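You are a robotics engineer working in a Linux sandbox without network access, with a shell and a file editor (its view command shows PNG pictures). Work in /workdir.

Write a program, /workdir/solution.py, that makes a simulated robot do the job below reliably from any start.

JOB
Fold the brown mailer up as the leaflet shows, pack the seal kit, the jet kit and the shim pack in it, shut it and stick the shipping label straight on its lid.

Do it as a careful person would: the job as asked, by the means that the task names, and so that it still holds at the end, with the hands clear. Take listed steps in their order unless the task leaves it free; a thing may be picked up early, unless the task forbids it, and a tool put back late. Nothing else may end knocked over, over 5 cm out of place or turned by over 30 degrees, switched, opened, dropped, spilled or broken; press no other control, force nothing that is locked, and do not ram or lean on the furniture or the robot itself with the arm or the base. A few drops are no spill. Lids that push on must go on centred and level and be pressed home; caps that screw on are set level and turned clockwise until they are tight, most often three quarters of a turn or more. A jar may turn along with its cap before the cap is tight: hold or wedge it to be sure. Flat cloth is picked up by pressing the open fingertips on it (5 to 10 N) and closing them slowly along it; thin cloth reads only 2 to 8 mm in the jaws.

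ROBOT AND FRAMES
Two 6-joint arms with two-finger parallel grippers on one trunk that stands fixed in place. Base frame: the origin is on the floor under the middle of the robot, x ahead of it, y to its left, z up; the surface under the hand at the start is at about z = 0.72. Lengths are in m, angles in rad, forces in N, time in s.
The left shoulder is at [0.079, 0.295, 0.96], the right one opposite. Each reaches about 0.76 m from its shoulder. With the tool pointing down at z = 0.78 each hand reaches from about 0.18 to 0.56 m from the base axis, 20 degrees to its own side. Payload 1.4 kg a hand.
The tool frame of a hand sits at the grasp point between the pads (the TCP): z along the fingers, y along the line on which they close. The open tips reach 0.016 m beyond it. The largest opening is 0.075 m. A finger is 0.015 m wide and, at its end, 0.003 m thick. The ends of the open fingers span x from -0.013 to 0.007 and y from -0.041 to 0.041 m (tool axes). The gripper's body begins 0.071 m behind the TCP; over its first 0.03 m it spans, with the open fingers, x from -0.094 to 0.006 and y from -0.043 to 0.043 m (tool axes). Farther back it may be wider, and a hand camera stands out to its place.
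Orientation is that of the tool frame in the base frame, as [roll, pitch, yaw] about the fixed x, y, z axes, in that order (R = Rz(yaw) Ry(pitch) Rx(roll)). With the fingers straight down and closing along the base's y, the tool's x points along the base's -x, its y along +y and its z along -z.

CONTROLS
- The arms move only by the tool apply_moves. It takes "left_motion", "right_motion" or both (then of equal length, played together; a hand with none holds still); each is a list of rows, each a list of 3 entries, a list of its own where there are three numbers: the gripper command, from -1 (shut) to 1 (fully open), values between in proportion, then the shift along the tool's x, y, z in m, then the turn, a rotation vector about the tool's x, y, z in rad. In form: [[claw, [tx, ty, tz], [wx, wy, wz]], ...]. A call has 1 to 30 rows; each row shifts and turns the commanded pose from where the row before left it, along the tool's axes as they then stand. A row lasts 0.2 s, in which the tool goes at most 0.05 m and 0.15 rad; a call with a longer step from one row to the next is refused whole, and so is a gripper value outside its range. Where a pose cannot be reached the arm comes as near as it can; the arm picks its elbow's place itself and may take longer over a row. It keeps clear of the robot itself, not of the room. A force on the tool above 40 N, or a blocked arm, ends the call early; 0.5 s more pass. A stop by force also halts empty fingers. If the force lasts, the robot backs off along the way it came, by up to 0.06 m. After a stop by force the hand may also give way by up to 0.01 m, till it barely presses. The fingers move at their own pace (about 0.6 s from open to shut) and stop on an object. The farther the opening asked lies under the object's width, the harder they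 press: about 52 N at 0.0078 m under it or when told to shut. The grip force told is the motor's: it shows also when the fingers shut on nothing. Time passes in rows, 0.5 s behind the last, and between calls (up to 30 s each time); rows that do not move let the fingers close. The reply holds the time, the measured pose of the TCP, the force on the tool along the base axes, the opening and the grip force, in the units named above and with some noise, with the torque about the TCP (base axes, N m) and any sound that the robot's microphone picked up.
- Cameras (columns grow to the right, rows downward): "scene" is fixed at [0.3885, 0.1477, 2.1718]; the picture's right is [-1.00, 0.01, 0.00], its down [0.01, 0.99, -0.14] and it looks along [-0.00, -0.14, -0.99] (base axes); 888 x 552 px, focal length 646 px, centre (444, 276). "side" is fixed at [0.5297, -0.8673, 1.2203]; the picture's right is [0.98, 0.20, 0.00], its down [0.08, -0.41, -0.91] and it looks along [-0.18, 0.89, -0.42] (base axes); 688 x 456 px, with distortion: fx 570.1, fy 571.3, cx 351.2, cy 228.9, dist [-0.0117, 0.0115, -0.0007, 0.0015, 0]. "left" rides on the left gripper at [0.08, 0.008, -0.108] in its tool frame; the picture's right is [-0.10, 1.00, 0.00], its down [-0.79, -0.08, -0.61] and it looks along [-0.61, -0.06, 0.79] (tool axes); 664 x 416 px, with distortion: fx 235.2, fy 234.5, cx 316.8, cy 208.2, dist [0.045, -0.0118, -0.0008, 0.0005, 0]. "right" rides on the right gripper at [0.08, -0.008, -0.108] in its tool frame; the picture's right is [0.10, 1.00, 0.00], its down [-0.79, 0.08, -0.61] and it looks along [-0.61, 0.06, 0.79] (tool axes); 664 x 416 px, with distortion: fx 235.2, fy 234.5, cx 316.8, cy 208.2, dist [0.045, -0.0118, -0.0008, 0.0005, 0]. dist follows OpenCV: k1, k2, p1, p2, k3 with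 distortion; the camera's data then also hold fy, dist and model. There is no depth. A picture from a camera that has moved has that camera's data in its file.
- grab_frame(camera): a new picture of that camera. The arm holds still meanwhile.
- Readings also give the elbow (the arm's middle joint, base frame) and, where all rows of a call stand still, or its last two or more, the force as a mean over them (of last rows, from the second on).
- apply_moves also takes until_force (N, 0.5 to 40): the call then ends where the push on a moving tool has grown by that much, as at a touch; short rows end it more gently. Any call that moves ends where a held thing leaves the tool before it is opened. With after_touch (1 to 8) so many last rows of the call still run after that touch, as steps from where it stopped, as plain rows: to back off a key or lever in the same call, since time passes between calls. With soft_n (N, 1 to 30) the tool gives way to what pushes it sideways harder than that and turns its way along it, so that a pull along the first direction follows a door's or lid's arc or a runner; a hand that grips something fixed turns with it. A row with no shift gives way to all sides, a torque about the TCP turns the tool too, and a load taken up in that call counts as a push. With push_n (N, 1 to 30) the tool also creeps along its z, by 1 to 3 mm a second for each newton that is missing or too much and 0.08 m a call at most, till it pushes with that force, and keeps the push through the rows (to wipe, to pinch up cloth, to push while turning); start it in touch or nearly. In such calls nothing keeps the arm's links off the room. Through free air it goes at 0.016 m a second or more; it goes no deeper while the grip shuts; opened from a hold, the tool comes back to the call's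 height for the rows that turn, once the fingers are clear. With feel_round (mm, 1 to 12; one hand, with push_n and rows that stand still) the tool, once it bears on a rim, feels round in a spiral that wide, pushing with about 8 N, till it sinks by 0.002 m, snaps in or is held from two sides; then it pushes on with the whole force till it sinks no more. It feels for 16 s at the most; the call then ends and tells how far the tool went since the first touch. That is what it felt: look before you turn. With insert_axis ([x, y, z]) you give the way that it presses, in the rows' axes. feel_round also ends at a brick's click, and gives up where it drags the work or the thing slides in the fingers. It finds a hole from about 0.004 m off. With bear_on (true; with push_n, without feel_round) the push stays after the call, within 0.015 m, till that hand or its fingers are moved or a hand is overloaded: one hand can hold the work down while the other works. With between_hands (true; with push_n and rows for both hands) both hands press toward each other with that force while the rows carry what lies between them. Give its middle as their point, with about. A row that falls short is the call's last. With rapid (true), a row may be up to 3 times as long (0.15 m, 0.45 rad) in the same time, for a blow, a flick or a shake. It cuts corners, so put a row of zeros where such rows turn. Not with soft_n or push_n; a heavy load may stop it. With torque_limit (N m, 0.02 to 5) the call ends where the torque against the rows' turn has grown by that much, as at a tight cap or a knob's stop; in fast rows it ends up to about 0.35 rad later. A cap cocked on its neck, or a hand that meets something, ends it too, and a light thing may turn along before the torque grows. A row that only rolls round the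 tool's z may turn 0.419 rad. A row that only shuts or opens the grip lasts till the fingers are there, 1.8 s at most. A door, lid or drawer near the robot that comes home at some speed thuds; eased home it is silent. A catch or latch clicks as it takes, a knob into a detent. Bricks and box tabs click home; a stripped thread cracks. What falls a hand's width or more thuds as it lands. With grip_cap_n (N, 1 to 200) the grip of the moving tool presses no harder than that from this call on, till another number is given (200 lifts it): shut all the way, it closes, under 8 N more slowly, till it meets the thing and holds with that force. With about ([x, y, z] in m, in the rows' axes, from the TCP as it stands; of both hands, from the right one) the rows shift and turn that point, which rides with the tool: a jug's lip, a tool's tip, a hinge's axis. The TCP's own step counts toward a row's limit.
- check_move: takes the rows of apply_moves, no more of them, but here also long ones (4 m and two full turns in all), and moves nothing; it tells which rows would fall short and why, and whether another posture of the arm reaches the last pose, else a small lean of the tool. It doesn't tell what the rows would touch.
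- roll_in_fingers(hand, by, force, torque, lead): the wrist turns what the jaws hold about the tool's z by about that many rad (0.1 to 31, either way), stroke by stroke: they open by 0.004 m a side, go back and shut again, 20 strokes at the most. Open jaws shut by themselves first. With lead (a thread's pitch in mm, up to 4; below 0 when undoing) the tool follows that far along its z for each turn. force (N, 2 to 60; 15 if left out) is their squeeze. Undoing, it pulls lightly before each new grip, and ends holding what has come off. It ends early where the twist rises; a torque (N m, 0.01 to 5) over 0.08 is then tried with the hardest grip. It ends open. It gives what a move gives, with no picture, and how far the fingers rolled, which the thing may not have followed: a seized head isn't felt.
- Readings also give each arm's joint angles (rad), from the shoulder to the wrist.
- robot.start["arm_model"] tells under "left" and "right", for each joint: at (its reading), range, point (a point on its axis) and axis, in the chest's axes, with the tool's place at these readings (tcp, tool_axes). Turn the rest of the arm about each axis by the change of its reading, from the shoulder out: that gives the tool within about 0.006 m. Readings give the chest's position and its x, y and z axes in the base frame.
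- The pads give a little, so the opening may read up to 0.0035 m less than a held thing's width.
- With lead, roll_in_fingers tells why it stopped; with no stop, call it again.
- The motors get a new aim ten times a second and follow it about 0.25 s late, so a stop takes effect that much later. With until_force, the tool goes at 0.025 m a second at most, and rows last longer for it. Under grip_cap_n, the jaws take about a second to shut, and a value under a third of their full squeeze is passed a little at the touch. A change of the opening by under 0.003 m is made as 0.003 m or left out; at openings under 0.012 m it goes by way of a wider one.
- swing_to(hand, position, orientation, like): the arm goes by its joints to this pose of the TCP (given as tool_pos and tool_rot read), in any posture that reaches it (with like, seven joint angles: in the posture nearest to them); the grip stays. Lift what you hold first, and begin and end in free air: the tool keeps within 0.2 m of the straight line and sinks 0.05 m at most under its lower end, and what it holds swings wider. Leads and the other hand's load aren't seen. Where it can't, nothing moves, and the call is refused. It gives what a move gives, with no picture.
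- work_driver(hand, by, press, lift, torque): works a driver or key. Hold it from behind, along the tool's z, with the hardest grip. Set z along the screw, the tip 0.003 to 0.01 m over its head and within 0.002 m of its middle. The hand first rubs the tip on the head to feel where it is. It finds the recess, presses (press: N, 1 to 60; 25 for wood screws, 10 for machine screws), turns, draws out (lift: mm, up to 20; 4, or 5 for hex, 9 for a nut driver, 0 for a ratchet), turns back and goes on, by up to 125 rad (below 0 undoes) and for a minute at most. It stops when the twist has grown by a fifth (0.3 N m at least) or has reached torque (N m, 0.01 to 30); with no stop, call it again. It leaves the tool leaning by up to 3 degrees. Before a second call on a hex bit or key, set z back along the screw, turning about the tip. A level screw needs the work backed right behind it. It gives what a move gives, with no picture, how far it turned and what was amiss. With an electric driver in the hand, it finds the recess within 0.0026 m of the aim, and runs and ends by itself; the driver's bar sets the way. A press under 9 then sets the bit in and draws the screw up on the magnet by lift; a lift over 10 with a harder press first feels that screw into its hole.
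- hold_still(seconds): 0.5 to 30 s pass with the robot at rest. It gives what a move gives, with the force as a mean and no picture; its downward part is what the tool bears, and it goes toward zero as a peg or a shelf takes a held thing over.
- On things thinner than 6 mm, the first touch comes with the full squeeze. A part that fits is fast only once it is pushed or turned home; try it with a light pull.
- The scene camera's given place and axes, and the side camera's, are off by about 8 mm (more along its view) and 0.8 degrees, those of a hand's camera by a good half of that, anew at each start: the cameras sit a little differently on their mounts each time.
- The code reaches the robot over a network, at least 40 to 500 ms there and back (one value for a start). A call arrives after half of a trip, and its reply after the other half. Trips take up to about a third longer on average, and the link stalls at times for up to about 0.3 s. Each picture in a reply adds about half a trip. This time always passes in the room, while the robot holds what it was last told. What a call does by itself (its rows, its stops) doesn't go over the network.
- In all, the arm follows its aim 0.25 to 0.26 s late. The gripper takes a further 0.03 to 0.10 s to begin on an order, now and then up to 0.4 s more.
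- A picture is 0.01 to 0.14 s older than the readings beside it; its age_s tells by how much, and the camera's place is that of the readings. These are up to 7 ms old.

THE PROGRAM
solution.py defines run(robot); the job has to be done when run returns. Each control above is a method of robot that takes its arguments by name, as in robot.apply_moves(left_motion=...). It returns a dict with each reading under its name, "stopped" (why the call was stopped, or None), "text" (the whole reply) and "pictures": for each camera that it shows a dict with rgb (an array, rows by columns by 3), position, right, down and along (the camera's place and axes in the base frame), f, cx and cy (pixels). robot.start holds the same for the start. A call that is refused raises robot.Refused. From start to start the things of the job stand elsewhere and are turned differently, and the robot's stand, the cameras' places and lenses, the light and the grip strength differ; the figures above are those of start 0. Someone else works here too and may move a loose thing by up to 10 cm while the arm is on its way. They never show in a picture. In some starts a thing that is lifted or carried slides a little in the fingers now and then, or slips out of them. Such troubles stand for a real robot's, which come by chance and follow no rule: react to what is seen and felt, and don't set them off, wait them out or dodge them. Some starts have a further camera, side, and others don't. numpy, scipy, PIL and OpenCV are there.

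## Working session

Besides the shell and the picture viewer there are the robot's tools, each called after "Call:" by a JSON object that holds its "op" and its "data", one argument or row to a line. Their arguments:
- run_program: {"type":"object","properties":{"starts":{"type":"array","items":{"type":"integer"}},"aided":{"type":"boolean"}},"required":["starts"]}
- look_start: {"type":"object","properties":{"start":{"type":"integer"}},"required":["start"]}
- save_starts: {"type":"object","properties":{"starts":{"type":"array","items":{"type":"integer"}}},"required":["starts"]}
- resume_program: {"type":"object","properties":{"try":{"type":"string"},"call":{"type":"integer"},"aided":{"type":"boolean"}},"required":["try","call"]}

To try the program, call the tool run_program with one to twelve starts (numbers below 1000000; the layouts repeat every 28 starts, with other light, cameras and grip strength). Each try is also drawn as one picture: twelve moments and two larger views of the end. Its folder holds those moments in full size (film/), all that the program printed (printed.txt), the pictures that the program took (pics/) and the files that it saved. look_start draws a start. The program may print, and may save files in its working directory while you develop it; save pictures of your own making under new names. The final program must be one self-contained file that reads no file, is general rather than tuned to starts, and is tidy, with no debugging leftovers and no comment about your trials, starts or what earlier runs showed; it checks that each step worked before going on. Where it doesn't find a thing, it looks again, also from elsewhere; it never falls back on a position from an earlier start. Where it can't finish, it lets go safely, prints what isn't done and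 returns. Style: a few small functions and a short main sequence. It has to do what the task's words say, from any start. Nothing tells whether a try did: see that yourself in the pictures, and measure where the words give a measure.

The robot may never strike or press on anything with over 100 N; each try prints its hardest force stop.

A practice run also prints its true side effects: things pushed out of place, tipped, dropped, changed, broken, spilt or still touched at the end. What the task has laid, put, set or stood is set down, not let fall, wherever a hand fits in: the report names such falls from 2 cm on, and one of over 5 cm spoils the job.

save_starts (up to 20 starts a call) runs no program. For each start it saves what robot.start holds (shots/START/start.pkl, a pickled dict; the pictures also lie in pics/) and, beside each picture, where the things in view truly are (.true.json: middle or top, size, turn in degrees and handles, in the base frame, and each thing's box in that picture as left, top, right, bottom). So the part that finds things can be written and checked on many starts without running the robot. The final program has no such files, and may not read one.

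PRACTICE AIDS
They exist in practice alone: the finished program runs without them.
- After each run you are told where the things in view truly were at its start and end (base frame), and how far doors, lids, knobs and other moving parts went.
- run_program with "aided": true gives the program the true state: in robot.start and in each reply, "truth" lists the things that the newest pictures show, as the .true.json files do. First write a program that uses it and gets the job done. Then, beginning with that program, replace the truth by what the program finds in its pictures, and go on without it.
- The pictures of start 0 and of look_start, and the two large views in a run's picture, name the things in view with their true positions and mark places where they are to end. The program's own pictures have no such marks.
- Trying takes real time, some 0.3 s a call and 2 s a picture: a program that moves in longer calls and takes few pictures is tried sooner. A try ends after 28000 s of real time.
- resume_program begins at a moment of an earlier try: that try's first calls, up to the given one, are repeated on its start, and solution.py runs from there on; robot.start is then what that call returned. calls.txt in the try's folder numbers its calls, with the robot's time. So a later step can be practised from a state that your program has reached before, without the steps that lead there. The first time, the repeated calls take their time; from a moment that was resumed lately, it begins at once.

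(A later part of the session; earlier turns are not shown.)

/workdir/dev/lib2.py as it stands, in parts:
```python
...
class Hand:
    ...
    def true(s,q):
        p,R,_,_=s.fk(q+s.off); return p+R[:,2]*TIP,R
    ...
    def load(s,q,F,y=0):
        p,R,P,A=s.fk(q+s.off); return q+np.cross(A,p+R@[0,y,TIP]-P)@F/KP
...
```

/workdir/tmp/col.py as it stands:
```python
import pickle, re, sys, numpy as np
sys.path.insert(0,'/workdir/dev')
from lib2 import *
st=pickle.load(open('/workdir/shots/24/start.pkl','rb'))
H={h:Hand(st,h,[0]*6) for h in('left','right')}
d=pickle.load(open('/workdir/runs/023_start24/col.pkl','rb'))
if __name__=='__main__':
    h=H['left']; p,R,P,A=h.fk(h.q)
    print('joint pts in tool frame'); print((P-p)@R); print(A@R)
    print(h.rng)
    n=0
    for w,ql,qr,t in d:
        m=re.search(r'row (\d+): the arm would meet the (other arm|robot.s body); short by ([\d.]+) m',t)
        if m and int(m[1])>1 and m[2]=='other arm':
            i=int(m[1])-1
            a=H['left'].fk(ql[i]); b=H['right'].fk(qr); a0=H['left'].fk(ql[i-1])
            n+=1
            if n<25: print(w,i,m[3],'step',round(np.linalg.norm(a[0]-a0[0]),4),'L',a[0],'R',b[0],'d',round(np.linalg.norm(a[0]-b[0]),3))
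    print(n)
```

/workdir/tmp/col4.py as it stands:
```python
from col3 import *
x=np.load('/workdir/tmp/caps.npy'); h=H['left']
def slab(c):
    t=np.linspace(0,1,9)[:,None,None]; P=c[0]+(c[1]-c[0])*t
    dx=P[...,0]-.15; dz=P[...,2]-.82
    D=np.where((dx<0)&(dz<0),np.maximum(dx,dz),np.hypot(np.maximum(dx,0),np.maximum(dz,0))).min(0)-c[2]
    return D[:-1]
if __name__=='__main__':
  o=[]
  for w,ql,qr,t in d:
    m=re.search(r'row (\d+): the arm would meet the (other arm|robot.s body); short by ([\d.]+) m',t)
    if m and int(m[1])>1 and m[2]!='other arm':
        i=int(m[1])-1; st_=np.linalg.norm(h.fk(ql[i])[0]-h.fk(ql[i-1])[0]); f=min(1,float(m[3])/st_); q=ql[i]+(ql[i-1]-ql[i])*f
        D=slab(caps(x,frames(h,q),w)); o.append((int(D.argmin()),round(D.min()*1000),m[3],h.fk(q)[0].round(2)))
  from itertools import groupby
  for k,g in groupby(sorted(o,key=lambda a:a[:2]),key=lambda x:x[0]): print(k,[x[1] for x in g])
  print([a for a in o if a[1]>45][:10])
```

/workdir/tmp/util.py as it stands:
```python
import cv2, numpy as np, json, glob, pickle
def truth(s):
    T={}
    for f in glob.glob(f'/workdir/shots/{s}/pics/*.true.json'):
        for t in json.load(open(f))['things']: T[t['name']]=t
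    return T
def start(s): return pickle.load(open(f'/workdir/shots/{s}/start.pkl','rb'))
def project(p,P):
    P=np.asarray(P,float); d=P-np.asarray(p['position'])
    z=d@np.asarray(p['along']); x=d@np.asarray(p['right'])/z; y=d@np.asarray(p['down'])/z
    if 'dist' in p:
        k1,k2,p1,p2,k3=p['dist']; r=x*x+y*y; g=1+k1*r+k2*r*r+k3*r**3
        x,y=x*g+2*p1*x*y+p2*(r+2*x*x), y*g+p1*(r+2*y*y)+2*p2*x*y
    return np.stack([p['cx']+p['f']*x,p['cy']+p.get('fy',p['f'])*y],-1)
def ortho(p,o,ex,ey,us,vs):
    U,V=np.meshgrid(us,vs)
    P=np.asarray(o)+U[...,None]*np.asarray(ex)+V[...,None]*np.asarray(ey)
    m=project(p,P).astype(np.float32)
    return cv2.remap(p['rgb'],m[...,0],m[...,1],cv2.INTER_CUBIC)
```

```bash
cd /workdir && cat dev/steps.py dev/mock.py dev/mk
```

```text
def across(s,out=0,front=0,yaw=0):
    "jaws close along u, the hand's back points to +v"
    return ry(s*out)@rx(front)@rz(90+s*yaw)@DOWN
def along(s,out=0,front=0,yaw=0):
    "jaws close along v, the hand's back points to the middle"
    return rx(front)@ry(s*out)@rz(90+s*(90-yaw))@DOWN
def hold(b,s,u=.088,v=.07,w=OPEN,lean=27,N=20,z=.10):
    R=along(s,lean); H=b.H[HAND[s]]
    b.mv(s,[b.here(s,rows=1),b.here(s,(0,0,.02))]*bool(H.F.any())+[at((s*u,v,z),R,w),at((s*u,v,.018),R,w),at((s*u,v,.003),R,w,step=.01),at((s*u,v,.003),R,w,F=(0,0,-N))],say='hold')
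def lift(b,s,hinge,out,r,Rf,top=38,press=19,cap=12,z0=.10,say=''):
    hinge=np.array(hinge,float); out=np.array(out,float); back=max(r+.008-OPEN,-.009)
    P=lambda d,z,l,**k:at(hinge+out*d+Z*z,Rf(l),OPEN,out,**k)
    d=back+OPEN; way=[P(d,z0,6),P(d,.012,6),P(d,-.001,6,F=-3*Z,step=.008)]
    if r>.065: back=r-OPEN; way+=[P(r,-.001,6,F=-2*Z-6*out,rows=3),P(r,-.001,6,F=-2*Z-6*out)]
    w=r-back; Q=lambda w,l,**k:at(hinge+out*back+Z*.0027,Rf(l),w,-out,**k)
    C=lambda w,**k:dict(Q(w,2,**k),y=Q(w,2)['y']*.3)
    b.mv(s,way+[C(OPEN,F=-1.1*press*Z-2*out*(r>.065),rows=2)],say=say+' press')
    b.mv(s,[C(w,F=-1.1*press*Z,grip=0,rows=5)],say='shut',grip_cap_n=cap)
    b.mv(s,[Q(w,-4,F=-press*Z,grip=0),Q(w,-top,F=-press*Z*.8,grip=0),Q(w,-top,F=-press*Z*.8,grip=0,rows=2)],say='turn',grip_cap_n=cap)
    b.mv(s,[Q(w,-top,F=-8*Z,grip=OPEN,rows=2),Q(w,-top,grip=OPEN),b.here(s,(0,0,.015),w=OPEN),P(r+.012,.06,5)],say='off',grip_cap_n=200)
def flatten(b,s,hinge,out,r,Rf,N,lean=10,hold=2):
    hinge=np.array(hinge,float); out=np.array(out,float); q=r-.022
    P=lambda d,z,l,w=OPEN,**k:at(hinge+out*d+Z*z,Rf(l),w,out,**k)
    T=lambda a:N*(Z*cos(a)-out*sin(a))
    A=lambda a,l,w=.038,k=1,**o:P(q*cos(a)+.00135*sin(a),.00135+q*sin(a)-.00135*cos(a),l,w,F=k*T(a),**o)
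    b.mv(s,[P(r+.008,.03,25),P(r+.006,.005,30),P(r-.016,.006,30,step=.012,F=.5*T(60)),P(r*cos(40)-.013,r*sin(40)-.018,30,step=.012,F=.8*T(50)),A(60,25,.05,step=.012),A(85,15,step=.015,rows=2)],say='shovel')
    b.mv(s,[A(a,lean) for a in(100,115,130)],say='flat')
    b.mv(s,[A(a,lean) for a in(145,160)]+[A(178,lean,k=1.8,rows=2),A(178,lean,k=1.8,rows=hold)],say='flat')
    b.mv(s,[A(165,lean,k=.5,rows=2),A(140,lean,k=.3),P(-q*.6,.10,lean,.038)],say='off')
def inner(b,s): lift(b,s,(s*.181,0,0),s*U,.0695,lambda l:across(s,l),38,say="inner")
def ear_lift(b,s):
    lift(b,s,(s*.1,.09,0),s*U,.058,lambda l:across(s,l,max(0,-l)*.4),40,16,8,say='ear')
def ear_flat(b,s):
    flatten(b,s,(s*.1,.09,0),s*U,.058,lambda l:across(s,l,max(0,l-5)*.8),3.2)
def front(b,s,u):
    lift(b,s,(u,-.0615,0),-V,.071,lambda l:along(s,max(0,-l)*.45,l),38,z0=.06,say='front')
    flatten(b,s,(u,-.0615,0),-V,.071,lambda l:along(s,8+max(0,l-15)*.7,l*.8),6.5,20)
def ear_grip(s,a,f,w=0,N=0,P=0,**k):
    d=V*cos(a+45)+Z*sin(a+45)
    return at(np.array([s*.099,.0615,.00135])+.054*d,across(s,0,f),w,F=-N*Z-s*P*U,**k)
def take_ear(b,s,a,f,du=0):
    g=ear_grip(s,a,f,.06); g['p']=g['p']+s*du*U
    b.mv(s,[dict(ear_grip(s,a,f+8,.06),p=g['p']+.05*Z-.01*V),g,ear_grip(s,a,f,0,rows=4)],say='pinch',grip_cap_n=200)
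    if 'watch' not in b.r and b.r[HAND[s]+'_grip_width']<.001: raise RuntimeError('missed')
def turn_wall(b,s,a0,a1,f):
    b.mv(s,[ear_grip(s,a,f+a-a0+4*min(1,(a-a0)/10),N=4) for a in np.linspace(a0,a1,6)],say='raise')
def leave_ear(b,s):
    b.mv(s,[b.here(s,w=.03,rows=3),b.here(s,(s*.01,-.03,.05),w=.03)],say='leave')
def front_ear(b,s,r=.044,z=.011):
    def A(a,yaw,lean,z=z,gap=.005,**k):
        d=s*U*cos(a)+V*sin(a); n=s*U*sin(a)-V*cos(a)
        R=rotv(np.cross(Z,n)*np.radians(lean))@across(s,0,0,-yaw)
        return at(np.array([s*.1,-.0615,z])+d*r+n*gap,R,0,**k)
    b.mv(s,[A(0,62,18,.10,.022),A(0,62,18,z,.018),A(0,62,18),A(25,55,18),A(50,40,18),A(75,18,18),A(100,0,18)],step=.02,say='fear')
    b.mv(s,[A(125,-15,16),A(150,-20,12),A(165,-20,10),A(178,-20,8,F=-2*V,rows=2),A(178,-20,8,F=-2*V,rows=2)],step=.02,say='flat')
    b.mv(s,[A(160,-20,8,rows=2),A(140,-20,8),A(140,-20,8,.10)],say='off')
def side_point(s,al,ph,r,v=0):
    be=np.interp(ph,[0,55,140,180],[0,14,95,90]); th=al+ph
    x=.0708*cos(al)+.0067*cos(al+be)+r*cos(th)+.00135*sin(th); z=.00135+.0708*sin(al)+.0067*sin(al+be)+r*sin(th)-.00135*cos(th)
    return np.array([s*(.1035+x),v,z])
def roll(b,s,H,v=-.02):
    R=lambda l,f=36:across(s,l,f); I=-s*U; me,other=HAND[s],HAND[-s]
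    X=lambda x,z:np.array([s*(.1035+x),v,z])
    def C(al,ph,l,w,r=.038,n=3,t=0,f=36,**k):
        th=al+ph
        return at(side_point(s,al,ph,r,v)+s*U*.003*np.clip((180-th)/60,0,1),R(l,min(f,14+al*.45)),w,I,step=.014,F=n*(Z*cos(th)+I*sin(th))+t*(Z*sin(th)-I*cos(th)),**k)
    b.go(**{me:[at(X(.16,.1),R(25,25),0),at(X(.155,.008),R(42,10),0)],other:[H(85,0)]},say='down')
    b.go(**{me:[at(X(.135,.007),R(42,10),0,step=.015),at(X(.118,.018),R(42,10),0,step=.01,F=1.5*Z+2*I),at(X(.10,.03),R(40,12),0,step=.012,F=2*Z+2*I)],other:[H(85,0),H(85,2)]},say='under')
    for a,f,g in[(85,3,[(15,45,36,0),(25,42,34,0),(35,42,30,0),(50,42,25,0,.034),(65,40,20,0,.03),(78,42,15,.03,.026)]),(86,4,[(88,55,10,.05,.026,4),(90,75,8,.06,.028,5,1)]),(88,4,[(90,95,6,.065,.034,5,3),(90,115,4,.065,.042,5,4)]),(89,0,[(90,130,2,.06,.048,4,4,33),(90,145,0,.05,.053,4,4,31)]),(89,0,[(90,160,0,.035,.058,3,4,30),(90,172,0,.02,.06,1,4,30)])]:
        b.go(**{me:[C(*x) for x in g],other:[H(a,f)]},say=str(g[-1][:2]))
    b.ck('g')
    b.mv(s,[at((s*.1005,v,.012),R(0,30),0,F=-3*Z,rows=7)],say='shut',grip_cap_n=15); b.pic('right')
def need(b,n,lo,hi=999):
    if 'watch' in b.r: return
    if not any(t['name']=='brown mailer '+n for t in b.r['truth']): b.pic('scene','side')
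    a=[t['now'] for t in b.r['truth'] if t['name']=='brown mailer '+n]
    if a and not lo<=a[0]<=hi: raise RuntimeError(f'{n} {a}')
def tab(b,s,t=''):
    if 'watch' in b.r: return
    try:
        a,c,d=[b.ang(HAND[s]+' '+n) for n in('outer wall','wall top','inner wall')]
        u=103.5+70.8*cos(a)+6.7*cos(a+c)+72.5*cos(a+c+d); z=1.35+70.8*sin(a)+6.7*sin(a+c)+72.5*sin(a+c+d)
        print('   ',t,a,c,d,f'tab u={u:.1f} z={z:.1f}',[t['now'] for t in b.r['truth'] if t['name'][13:] in('back wall','front wall')])
    except IndexError: print('   ',t,'unseen')
"""dry run of solution.py: kinematics and clearances only"""
import sys, runpy, numpy as np, io, contextlib, traceback
sys.path.insert(0,'/workdir/tmp')
from util import start, truth
from col3 import caps, frames, segd
from col4 import slab
X=np.load('/workdir/tmp/caps.npy')
s=int(sys.argv[1]); g=runpy.run_path('/workdir/solution.py'); warn=[]
def watch(b,plans,say):
    n=len(next(iter(plans.values()))); worst=(999,); ws=(999,)
    for i in range(n):
        c={h:caps(X,frames(H,plans[h][i][1] if h in plans else H.cmd),H.w) for h,H in b.H.items()}
        D=segd(c['left'],c['right']); worst=min(worst,(round(D.min()*1000),i,*map(int,np.unravel_index(D.argmin(),D.shape))))  if D.min()<.009*1+.012 else worst
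        for h in plans:
            D=slab(c[h]); ws=min(ws,(round(D.min()*1000),i,int(D.argmin()))) if D.min()<.035 else ws
    if len(worst)>1 or (len(worst)==1 and False): warn.append(f'{say} arm-arm {worst} of {n}')
    if len(ws)>1: warn.append(f'{say} slab {ws} of {n}')
class Mock:
    class Refused(Exception): pass
    def __init__(m):
        m.start=start(s); m.start['truth']=list(truth(s).values()); m.t=0; m.n=0; m.start['watch']=watch
        m.start['truth']=[t for t in m.start['truth'] if 'now' not in t]+[{'name':'brown mailer '+n,'now':45.} for n in ['front wall','back wall','lid','lid tuck']+[a+' '+b for a in('left','right') for b in('back ear','front ear','outer wall','wall top','inner wall','lid wing')]]
    def rep(m):
        r=dict(m.start); r['stopped']=None; r['text']=''; return r
    def apply_moves(m,**k):
        n=len(k.get('left_motion') or k.get('right_motion')); m.t+=.2*n+.8; m.n+=1
        for h in('left','right'):
            for row in k.get(h+'_motion') or []:
                assert np.linalg.norm(row[1])<=.05 and np.linalg.norm(row[2])<=.15,row
        return m.rep()
    def check_move(m,**k): return m.rep()
    def grab_frame(m,camera): m.t+=1; return m.rep()
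    def hold_still(m,seconds): m.t+=seconds; return m.rep()
m=Mock(); buf=io.StringIO()
try:
    with contextlib.redirect_stdout(buf): g['run'](m)
except Exception as e:
    print([l[:20] for l in buf.getvalue().split('\n')[-3:]]); print([f'{f.name}:{f.lineno}' for f in traceback.extract_tb(e.__traceback__)][1:],repr(e))
print('\n'.join(warn)); print('mock time',round(m.t),'calls',m.n)
#!/bin/bash
# usage: dev/mk <<'E' (run function) E
cd /workdir; cat > dev/main.py; cat dev/lib2.py dev/steps.py dev/main.py > solution.py; python3 dev/mock.py 24; rm -f ck_*
```

View /workdir/start0/pics/000_scene.png

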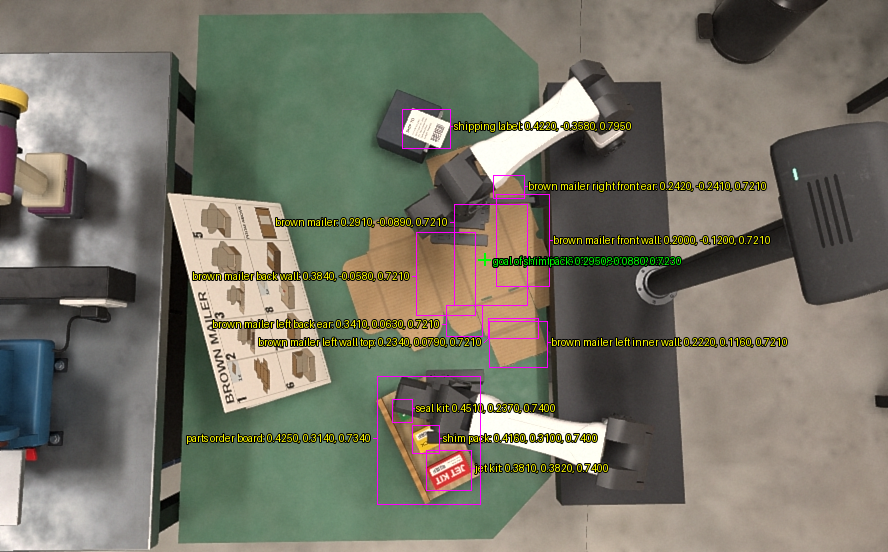

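```bash
cd /workdir && cat tmp/util.py tmp/pnp.py tmp/col3.py tmp/col4.py; ls shots/24 shots/24/pics; python3 -c "
import json
for t in json.load(open('shots/24/pics/000_scene.true.json')): print(t)
" | cut -c1-400 | head -40
```

```text
import cv2, numpy as np, json, glob, pickle
def truth(s):
    T={}
    for f in glob.glob(f'/workdir/shots/{s}/pics/*.true.json'):
        for t in json.load(open(f))['things']: T[t['name']]=t
    return T
def start(s): return pickle.load(open(f'/workdir/shots/{s}/start.pkl','rb'))
def project(p,P):
    P=np.asarray(P,float); d=P-np.asarray(p['position'])
    z=d@np.asarray(p['along']); x=d@np.asarray(p['right'])/z; y=d@np.asarray(p['down'])/z
    if 'dist' in p:
        k1,k2,p1,p2,k3=p['dist']; r=x*x+y*y; g=1+k1*r+k2*r*r+k3*r**3
        x,y=x*g+2*p1*x*y+p2*(r+2*x*x), y*g+p1*(r+2*y*y)+2*p2*x*y
    return np.stack([p['cx']+p['f']*x,p['cy']+p.get('fy',p['f'])*y],-1)
def ortho(p,o,ex,ey,us,vs):
    U,V=np.meshgrid(us,vs)
    P=np.asarray(o)+U[...,None]*np.asarray(ex)+V[...,None]*np.asarray(ey)
    m=project(p,P).astype(np.float32)
    return cv2.remap(p['rgb'],m[...,0],m[...,1],cv2.INTER_CUBIC)
import sys; sys.path.insert(0,'/workdir/tmp')
from util import *; from kin import *
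from scipy.optimize import least_squares
from scipy.ndimage import map_coordinates
np.set_printoptions(linewidth=200,suppress=True,precision=4)
half=[(0.0105,-.1325),(.100,-.1325),(.100,-.130),(.134,-.130),(.158,-.116),(.158,-.067),(.1555,-.0645),(.1555,-.0625),(.1743,-.0625),(.1743,-.0595),(.2505,-.056),(.2505,-.0455),(.2535,-.043),(.2535,-.022),(.2505,-.0195)]
half=half+[(u,-v) for u,v in half[::-1] if v>-.1301 and not(u==.1)]+[(.100,.130),(.0925,.1345),(.110,.1405),(.125,.150),(.141,.167),(.154,.187),(.154,.223),(.0925,.2435),(.0915,.2511),(.0873,.2511),(.0873,.298),(.085,.307),(.079,.3135),(.069,.316)]
OUT=np.array(half+[(-u,v) for u,v in half[::-1]])
def samples(poly,step=.004):
    P=[];N=[];I=[]
    for i,(a,b) in enumerate(zip(poly[:-1],poly[1:])):
        L=np.linalg.norm(b-a)
        if L<.008: continue
        t=(b-a)/L
        for s in np.arange(.003,L-.002,step): P.append(a+t*s);N.append([t[1],-t[0]]);I.append(i)
    return np.array(P),np.array(N),np.array(I)
SP,SN,SI=samples(OUT)
def feat(rgb):
    f=rgb.astype(np.float32); return f[...,0]-f[...,1], f
def cam(p,x):
    q=dict(p); R=rotv(x[3:]); q['position']=np.array(p['position'])+x[:3]
    for k in('right','down','along'): q[k]=R@np.array(p[k])
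    return q
def edges(p,P,N,reach):
    a=project(p,P); b=project(p,P+N*.001); T=project(p,P+np.cross(N,[0,0,1])*.001)-a
    n=np.stack([T[:,1],-T[:,0]],1); n/=np.linalg.norm(n,axis=1)[:,None]; n*=np.sign(((b-a)*n).sum(1))[:,None]
    s=np.arange(-reach-4,reach+4.01,.5); X=a[:,None]+n[:,None]*s[None,:,None]
    rgb=p['rgb'].astype(np.float32)
    c=np.stack([map_coordinates(rgb[...,k],[X[...,1]-.5,X[...,0]-.5],order=1,cval=0) for k in range(3)],-1)
    rg=np.log((c[...,0]+4)/(c[...,1]+4))
    k=6; W=len(s)
    ins=np.stack([rg[:,i-k-2:i-2].mean(1) for i in range(8,W-8)],1); out=np.stack([rg[:,i+3:i+k+3].mean(1) for i in range(8,W-8)],1)
    g=np.stack([rg[:,i-2:i].mean(1)-rg[:,i+1:i+3].mean(1) for i in range(8,W-8)],1)
    sc=np.where((ins>.08)&(out<-.15),g,0); j=sc.argmax(1); r=np.arange(len(j)); ok=sc[r,j]>.08
    ok&=((P-p['position'])@p['along']>.03)
    # subpixel: integral of normalised profile
    d=np.zeros(len(j))
    for i in np.where(ok)[0]:
        w=rg[i,j[i]+4:j[i]+13]; t=np.clip((w-out[i,j[i]])/(ins[i,j[i]]-out[i,j[i]]),0,1); d[i]=s[j[i]+4]+(t.sum()-.5)*.5
    return a+n*d[:,None],n,ok
def pnp(p,o,yaw,x=None,reaches=(30,20,12,6,4,3)):
    Rm=rotv([0,0,yaw]); N=np.c_[SN,0*SN[:,0]]@Rm.T; P0=np.c_[SP,0*SP[:,0]]@Rm.T+[o[0],o[1],0]
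    x=np.zeros(6) if x is None else x
    for reach in reaches:
        q=cam(p,x); P=P0.copy(); P[:,2]=np.where(((q['position']-P)*N).sum(1)>0,.7205,.7228)
        e,n,ok=edges(q,P,N,reach)
        f=lambda x: np.r_[((project(cam(p,x),P[ok])-e[ok])*n[ok]).sum(1),x[:3]/.03,x[3:]/.15]
        s=least_squares(f,x,loss='cauchy',f_scale=max(.5,reach/6)); x=s.x
    res=f(x)[:-6]; cov=np.linalg.inv(s.jac.T@s.jac)
    return x,res,ok,np.sqrt(np.diag(cov)),P,e,n
def draw(p,o,yaw,sc=2):
    im=cv2.resize(p['rgb'][...,::-1].copy(),None,fx=sc,fy=sc,interpolation=cv2.INTER_CUBIC)
    P=np.c_[SP,0*SP[:,0]]@rotv([0,0,yaw]).T+[o[0],o[1],.7228]; P=P[(P-p['position'])@p['along']>.03]
    for a in project(p,P):
        if abs(a).max()<3000: cv2.circle(im,(int(a[0]*sc),int(a[1]*sc)),1,(0,0,255),-1)
    return im
if __name__=='__main__':
    D=pickle.load(open('runs/005_start24/data.pkl','rb')); o=(.377,-.019); yaw=np.radians(-99); ims=[]; out=[]
    for h,r,p,c in D:
        if p is None: continue
        x,res,ok,sd,P,e,n=pnp(p,o,yaw)
        print(h,ok.sum(),round(np.median(abs(res)),2),np.round(x[:3]*1000,1),np.round(np.degrees(x[3:]),2),np.round(sd[:3]*1000,1), r and np.round(r[h+'_joint angles'],2))
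        out.append((h,r,p,x,sd,res,ok)); ims.append(draw(cam(p,x),o,yaw,1))
    pickle.dump(out,open('tmp/pnp.pkl','wb'))
    cv2.imwrite('tmp/a.png',np.vstack([np.hstack(ims[i:i+3]) for i in (0,6,18)]))
"""fit capsule model of the controller's arm-arm check"""
from col import *
from scipy.optimize import least_squares
def frames(H,q):
    R=np.eye(3); t=np.zeros(3); o=[]
    for i in range(6):
        Ri=rotv(H.ax[i]*(q[i]-H.at[i])); t=t+R@(H.pt[i]-Ri@H.pt[i]); R=R@Ri; o.append((R,t))
    p,Rt,P,A=H.fk(q); c5=p+Rt@[-.044,0,-.1663]
    F5=np.c_[A[4],np.cross(A[5],A[4]),A[5]]          # link 5: x = j5 axis, z = j6 axis (up the hand)
    F4=np.c_[A[4],A[3],np.cross(A[4],A[3])]          # link 4
    e=(P[3]-P[2]); e-=A[3]*(e@A[3]); e/=np.linalg.norm(e); F3=np.c_[e,A[3],np.cross(e,A[3])]
    e=(P[2]-P[1]); e-=A[3]*(e@A[3]); e/=np.linalg.norm(e); F2=np.c_[e,A[3],np.cross(e,A[3])]
    ce=P[2]+A[3]*((P[3]-P[2])@A[3])
    return [(Rt,p),(F5,c5),(F4,c5),(F3,P[3]),(F2,ce)]
# frame, a, b, r, mirror(finger)
X0=[(0,[-.002,.002,.012],[-.01,.012,-.06],.008,1),(0,[-.006,.002,.008],[-.06,.012,-.05],.008,1),
    (0,[-.02,-.025,-.085],[-.02,.025,-.085],.025,0),(0,[-.075,-.025,-.08],[-.075,.025,-.08],.025,0),
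    (0,[-.044,0,-.10],[-.044,0,-.12],.02,0),(0,[.0,0,-.12],[.08,0,-.12],.015,0),
    (1,[-.015,0,0],[.015,0,0],.03,0),(2,[.045,0,0],[.07,0,0],.032,0),(2,[0,-.02,.074],[0,.02,.074],.033,0),(2,[.05,0,0],[.03,0,.07],.02,0),
    (3,[0,0,0],[-.25,0,0],.035,0),(4,[0,0,0],[-.26,0,0],.04,0)]
x0=np.array([[*a,*b,r] for f,a,b,r,m in X0])
def caps(x,Fr,w):
    A=[];B=[];r=[]
    for (f,_,_,_,m),v in zip(X0,x):
        R,p=Fr[f]
        for s in((1,-1) if m else (1,)):
            o=np.array([0,w/2*m,0]); k=np.array([1,s,1])
            A.append(p+R@((v[:3]+o)*k)); B.append(p+R@((v[3:6]+o)*k)); r.append(v[6])
    return np.array(A),np.array(B),np.array(r)
def segd(a,b):
    p,d1=a[0][:,None],(a[1]-a[0])[:,None]; q,d2=b[0][None],(b[1]-b[0])[None]; r=p-q
    A=(d1*d1).sum(-1); E=(d2*d2).sum(-1); F=(d2*r).sum(-1); C=(d1*r).sum(-1); B=(d1*d2).sum(-1)
    s=np.clip((B*F-C*E)/(A*E-B*B+1e-12),0,1); t=np.clip((B*s+F)/E,0,1); s=np.clip((B*t-C)/A,0,1)
    return np.linalg.norm(r+s[...,None]*d1-t[...,None]*d2,axis=-1)-a[2][:,None]-b[2][None]
if __name__=='__main__':
    h=H['left']; Fr=frames(h,h.q); P=h.fk(h.q)[2]; print('j4 in link4',(P[3]-Fr[2][1])@Fr[2][0],'j5',(P[4]-Fr[2][1])@Fr[2][0])
    X0[8]=(2,[(P[3]-Fr[2][1])@Fr[2][0]][0]+[0,-.02,0],[(P[3]-Fr[2][1])@Fr[2][0]][0]+[0,.02,0],.035,0); x0[8,:3]=X0[8][1]; x0[8,3:6]=X0[8][2]
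    S=[]
    for w,ql,qr,t in d:
        m=re.search(r'row (\d+): the arm would meet the (other arm|robot.s body); short by ([\d.]+) m',t)
        fr=frames(H['right'],qr)
        if m and int(m[1])>1 and m[2]=='other arm':
            i=int(m[1])-1; f=min(1,float(m[3])/.0101); S.append((frames(h,ql[i]+(ql[i-1]-ql[i])*f),fr,w,1))
        elif not m and 'short' not in t: S+=[(frames(h,ql[k]),fr,w,0) for k in(-1,-6)]
    def res(x):
        x=x.reshape(x0.shape); o=[]
        for a,b,w,k in S:
            D=segd(caps(x,a,w),caps(x,b,w)).min(); o.append(D if k else min(D,0))
        return np.r_[o,.12*(x-x0).ravel()]
    r=least_squares(res,x0.ravel(),loss='soft_l1',f_scale=.004,max_nfev=25); x=r.x.reshape(x0.shape)
    e=res(r.x)[:len(S)]*1000; print(np.round(x*1000)); print('rms',e.std(),np.sort(e.round())[[0,1,2,3,-4,-3,-2,-1]]); np.save('caps.npy',x)
from col3 import *
x=np.load('/workdir/tmp/caps.npy'); h=H['left']
def slab(c):
    t=np.linspace(0,1,9)[:,None,None]; P=c[0]+(c[1]-c[0])*t
    dx=P[...,0]-.15; dz=P[...,2]-.82
    D=np.where((dx<0)&(dz<0),np.maximum(dx,dz),np.hypot(np.maximum(dx,0),np.maximum(dz,0))).min(0)-c[2]
    return D[:-1]
if __name__=='__main__':
  o=[]
  for w,ql,qr,t in d:
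    m=re.search(r'row (\d+): the arm would meet the (other arm|robot.s body); short by ([\d.]+) m',t)
    if m and int(m[1])>1 and m[2]!='other arm':
        i=int(m[1])-1; st_=np.linalg.norm(h.fk(ql[i])[0]-h.fk(ql[i-1])[0]); f=min(1,float(m[3])/st_); q=ql[i]+(ql[i-1]-ql[i])*f
        D=slab(caps(x,frames(h,q),w)); o.append((int(D.argmin()),round(D.min()*1000),m[3],h.fk(q)[0].round(2)))
  from itertools import groupby
  for k,g in groupby(sorted(o,key=lambda a:a[:2]),key=lambda x:x[0]): print(k,[x[1] for x in g])
  print([a for a in o if a[1]>45][:10])
shots/24:
pics
start.pkl

shots/24/pics:
000_left.json
000_left.png
000_left.true.json
000_right.json
000_right.png
000_right.true.json
000_scene.json
000_scene.png
000_scene.true.json
000_side.json
000_side.png
000_side.true.json
time_s
things
```

```bash
cd /workdir && ls runs/041_start24 runs/041_start24/pics runs/041_start24/film; tail -5 runs/041_start24/calls.txt | cut -c1-200; tail -20 runs/041_start24/printed.txt | cut -c1-220; python3 -c "
import json
for t in json.load(open('shots/24/pics/000_scene.true.json'))['things']: print(t)
" | cut -c1-330 | head -8; cat tmp/col.py | head -20
```

```text
runs/041_start24:
calls.txt
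film
film.png
pics
printed.txt
solution.py

runs/041_start24/film:
00_120s.png
01_120s.png
02_128s.png
03_128s.png
04_135s.png
05_135s.png
06_142s.png
07_142s.png
08_150s.png
09_150s.png
10_154s.png
11_154s.png

runs/041_start24/pics:
119_side.json
119_side.png
147_right.json
147_right.png
161_right.json
161_right.png
126 150.4 s check_move
127 152.0 s apply_moves
128 152.2 s check_move
129 153.8 s apply_moves
130 154.0 s grab_frame
    10 90.0 71.1 109.0 tab u=97.3 z=1.8 [88.9]
    16 90.0 71.1 109.0 tab u=97.3 z=1.8 [88.9]
    25 90.0 71.1 109.0 tab u=97.3 z=1.8 [88.9]
    36 90.0 71.1 109.0 tab u=97.3 z=1.8 [88.9]
    200 90.0 71.2 109.0 tab u=97.4 z=1.8 [88.9]
    20 90.0 71.2 109.0 tab u=97.4 z=1.8 [88.9]
    10 89.9 71.2 108.9 tab u=97.3 z=1.8 [88.9]
    5 89.9 71.2 108.9 tab u=97.3 z=1.8 [88.9]
    3 89.9 71.2 108.9 tab u=97.3 z=1.8 [88.9]
    open 89.8 72.4 106.8 tab u=96.1 z=1.7 [88.9]
pic M-0,2,1/-3/0 riw=107 lbe=92 rwt=72
heard: click, click
palm r 102,15,19 e 2,0,7 F 5,-5,11 w14 M-0,3,1/-2/0 riw=99 rwt=80
     89.9 80.4 99.0 tab u=96.1 z=0.8 [88.9]
    16 90.3 81.3 99.0 tab u=97.3 z=0.6 [88.9]
    30 90.3 81.3 99.0 tab u=97.3 z=0.6 [88.9]
    200 90.3 81.4 99.1 tab u=97.5 z=0.6 [88.9]
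    10 90.1 81.5 98.9 tab u=97.4 z=0.6 [88.9]
    open 89.8 81.5 97.9 tab u=96.1 z=0.7 [88.9]
pic M-0,4,1/-2/0
{'name': 'brown mailer', 'centre': [0.377, -0.019, 0.721], 'size': [0.206, 0.123, 0.003], 'yaw': -99.0, 'tilt': 0, 'foot_top_z': [0.72, 0.723], 'box': [405, 276, 533, 403]}
{'name': 'seal kit', 'centre': [0.435, 0.419, 0.74], 'size': [0.09, 0.052, 0.016], 'yaw': -98.0, 'tilt': 0, 'foot_top_z': [0.732, 0.748], 'box': [279, 155, 331, 205]}
{'name': 'brown mailer inside', 'top': [0.381, -0.02, 0.723], 'size': [0.162, 0.096], 'yaw': -99.0}
{'name': 'jet kit', 'centre': [0.593, 0.397, 0.74], 'size': [0.085, 0.05, 0.016], 'yaw': -98.0, 'tilt': 0, 'foot_top_z': [0.732, 0.748], 'box': [342, 106, 389, 151]}
{'name': 'shim pack', 'centre': [0.514, 0.408, 0.74], 'size': [0.075, 0.045, 0.016], 'yaw': -98.0, 'tilt': 0, 'foot_top_z': [0.732, 0.748], 'box': [314, 133, 357, 175]}
{'name': 'shipping label', 'centre': [0.529, -0.328, 0.795], 'size': [0.06, 0.09, 0.0], 'yaw': -68.0, 'tilt': 0, 'foot_top_z': [0.794, 0.796], 'box': [650, 337, 693, 398]}
{'name': 'label feeder', 'centre': [0.564, -0.314, 0.757], 'size': [0.12, 0.118, 0.075], 'yaw': -68.0, 'tilt': 0, 'foot_top_z': [0.72, 0.795], 'box': [624, 305, 713, 388]}
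{'name': 'brown mailer right inner wall', 'centre': [0.344, -0.233, 0.721], 'handles': [[0.34, -0.26, 0.721]], 'moves': 'turns', 'axis': [-0.99, 0.15, 0.0], 'pivot': [0.35, -0.198, 0.721], 'now': 0.0, 'shut_open': [90.0, 0.0], 'box': [519, 387, 592, 463]}
import pickle, re, sys, numpy as np
sys.path.insert(0,'/workdir/dev')
from lib2 import *
st=pickle.load(open('/workdir/shots/24/start.pkl','rb'))
H={h:Hand(st,h,[0]*6) for h in('left','right')}
d=pickle.load(open('/workdir/runs/023_start24/col.pkl','rb'))
if __name__=='__main__':
    h=H['left']; p,R,P,A=h.fk(h.q)
    print('joint pts in tool frame'); print((P-p)@R); print(A@R)
    print(h.rng)
    n=0
    for w,ql,qr,t in d:
        m=re.search(r'row (\d+): the arm would meet the (other arm|robot.s body); short by ([\d.]+) m',t)
        if m and int(m[1])>1 and m[2]=='other arm':
            i=int(m[1])-1
            a=H['left'].fk(ql[i]); b=H['right'].fk(qr); a0=H['left'].fk(ql[i-1])
            n+=1
            if n<25: print(w,i,m[3],'step',round(np.linalg.norm(a[0]-a0[0]),4),'L',a[0],'R',b[0],'d',round(np.linalg.norm(a[0]-b[0]),3))
    print(n)
```

View /workdir/runs/041_start24/film/11_154s.png

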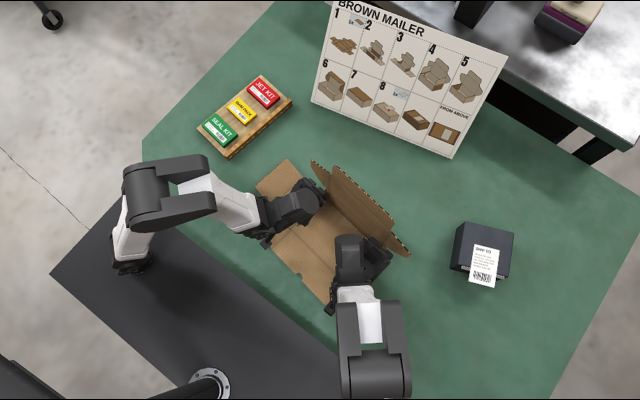

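```bash
cd /workdir && sed -n '/^def run/,$p' runs/041_start24/solution.py; for r in 031 033 034 037; do echo "== $r"; sed -n '/^def run/,$p' runs/${r}_start24/solution.py; done; grep -n "def hold\|def H" -A3 runs/037_start24/solution.py | head -20
```

```text
def run(robot):
    b=begin(robot,37,'h'); s=1; R=lambda f:across(1,0,f)
    A=lambda w,N,z=.012,f=43,v=.015,**k:at((s*.1005,v,z),R(f),w,F=N*(-Z+.35*V),**k)
    b.go(right=[A(.02,0,.02),A(.02,0,.012,30,-.012)],left=[ear_grip(-1,86,48,N=2,rows=3)],say='low'); tab(b,s)
    for c in(5,10,16,25,36,200):
        b.mv(s,[A(0,0,.012,30,-.012,rows=5)],grip_cap_n=c); tab(b,s,c)
    for c in(20,10,5,3):
        b.mv(s,[A(0,0,.012,30,-.012,rows=5)],grip_cap_n=c); tab(b,s,c)
    b.mv(s,[A(.014,0,.012,30,-.012,rows=4)],grip_cap_n=200); tab(b,s,'open'); b.pic('right')
    b.mv(s,[A(.014,0,.02),A(.014,0,.012,step=.004)],say='palm'); tab(b,s)
    for c in(16,30,200,10):
        b.mv(s,[A(0,0,rows=5)],grip_cap_n=c); tab(b,s,c)
    b.mv(s,[A(.014,0,rows=4)],grip_cap_n=200); tab(b,s,'open'); b.pic('right')
== 031
def run(robot):
    b=begin(robot,19,'b')
    b.go(right=[b.here(1,rows=3),b.here(1,(0,0,.05)),at((.14,.06,.10),across(1,6))],left=[at((-.16,0,.12),along(-1,20))])
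    ear_lift(b,1); hold(b,-1,.06,.06,lean=22)
    ear_flat(b,1); need(b,'right back ear',60); b.ck('c')
    hold(b,-1,.05,0,.06,lean=20,z=.02); b.ck('d')
    back_wall(b,1); b.pic('side'); need(b,'back wall',75); b.ck('e')
    b.mv(-1,[b.here(-1,rows=3),b.here(-1,(-.02,0,.09)),at((-.16,-.02,.12),along(-1,20,15),0)],say='away')
    roll(b,-1); b.pic('left','side'); b.ck('f')
== 033
def run(robot):
    b=begin(robot,31,'c')
    hold(b,-1,.088,.05,z=.02)
    b.mv(1,[b.here(1,w=OPEN,rows=3)])
    inner(b,1); b.track(); b.ck('d')
    b.mv(-1,[b.here(-1,rows=3),b.here(-1,(0,0,.09)),at((-.13,.03,.12),across(-1,0,15),.045)],say='away')
    b.mv(1,[b.here(1,(0,0,.05))])
    take_ear(b,1,0,0); turn_wall(b,1,0,48,0); b.track()
    take_ear(b,-1,48,4); leave_ear(b,1); turn_wall(b,-1,48,90,4); b.pic('side'); b.track(); need(b,'back wall',84); b.ck('e')
    roll(b,1); b.pic('right','side'); b.ck('f')
== 034
def run(robot):
    b=begin(robot,33,'d')
    b.mv(-1,[b.here(-1,rows=3),b.here(-1,(0,0,.09)),at((-.13,.03,.12),across(-1,0,15),.06)],say='away')
    b.mv(1,[b.here(1,(0,0,.05))])
    take_ear(b,1,0,0); turn_wall(b,1,0,48,0); b.track()
    take_ear(b,-1,46,4,.012); leave_ear(b,1); turn_wall(b,-1,46,90,4); b.pic('side'); b.track(); need(b,'back wall',84); b.ck('e')
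    roll(b,1); b.pic('right','side'); b.ck('f')
== 037
def run(robot):
    b=begin(robot,34,'e'); s=1; R=lambda f:across(1,0,f)
    roll(b,1,lambda a,p:ear_grip(-1,a,4+a-46+4,N=4,P=p,rows=3))
    v=-.012
    b.mv(s,[at((s*.1005,v,.012),R(30),.03,rows=5)],say='open'); b.pic('right')
    b.mv(s,[at((s*.1005,v,.012),R(30),0,rows=7)],say='shut',grip_cap_n=200); b.pic('right')
    b.mv(s,[at((s*.1005,v,.012),R(30),.014,rows=3),at((s*.1005,.015,.03),R(43),.014),at((s*.1005,.015,.012),R(43),.014,step=.005)],say='palm'); b.pic('right','side'); b.ck('h')
    b.mv(s,[at((s*.1005,.015,.012),R(43),.014,F=-14*Z+6*V,rows=3)],say='palm'); b.pic('right')
    b.mv(s,[at((s*.1005,.015,.012),R(43),.04,rows=5)],say='open'); b.pic('right')
154:def hold(b,s,u=.088,v=.07,w=OPEN,lean=27,N=20,z=.10):
155-    R=along(s,lean); H=b.H[HAND[s]]
156-    b.mv(s,[b.here(s,rows=1),b.here(s,(0,0,.02))]*bool(H.F.any())+[at((s*u,v,z),R,w),at((s*u,v,.018),R,w),at((s*u,v,.003),R,w,step=.01),at((s*u,v,.003),R,w,F=(0,0,-N))],say='hold')
157-def lift(b,s,hinge,out,r,Rf,top=38,press=19,cap=12,z0=.10,say=''):
```

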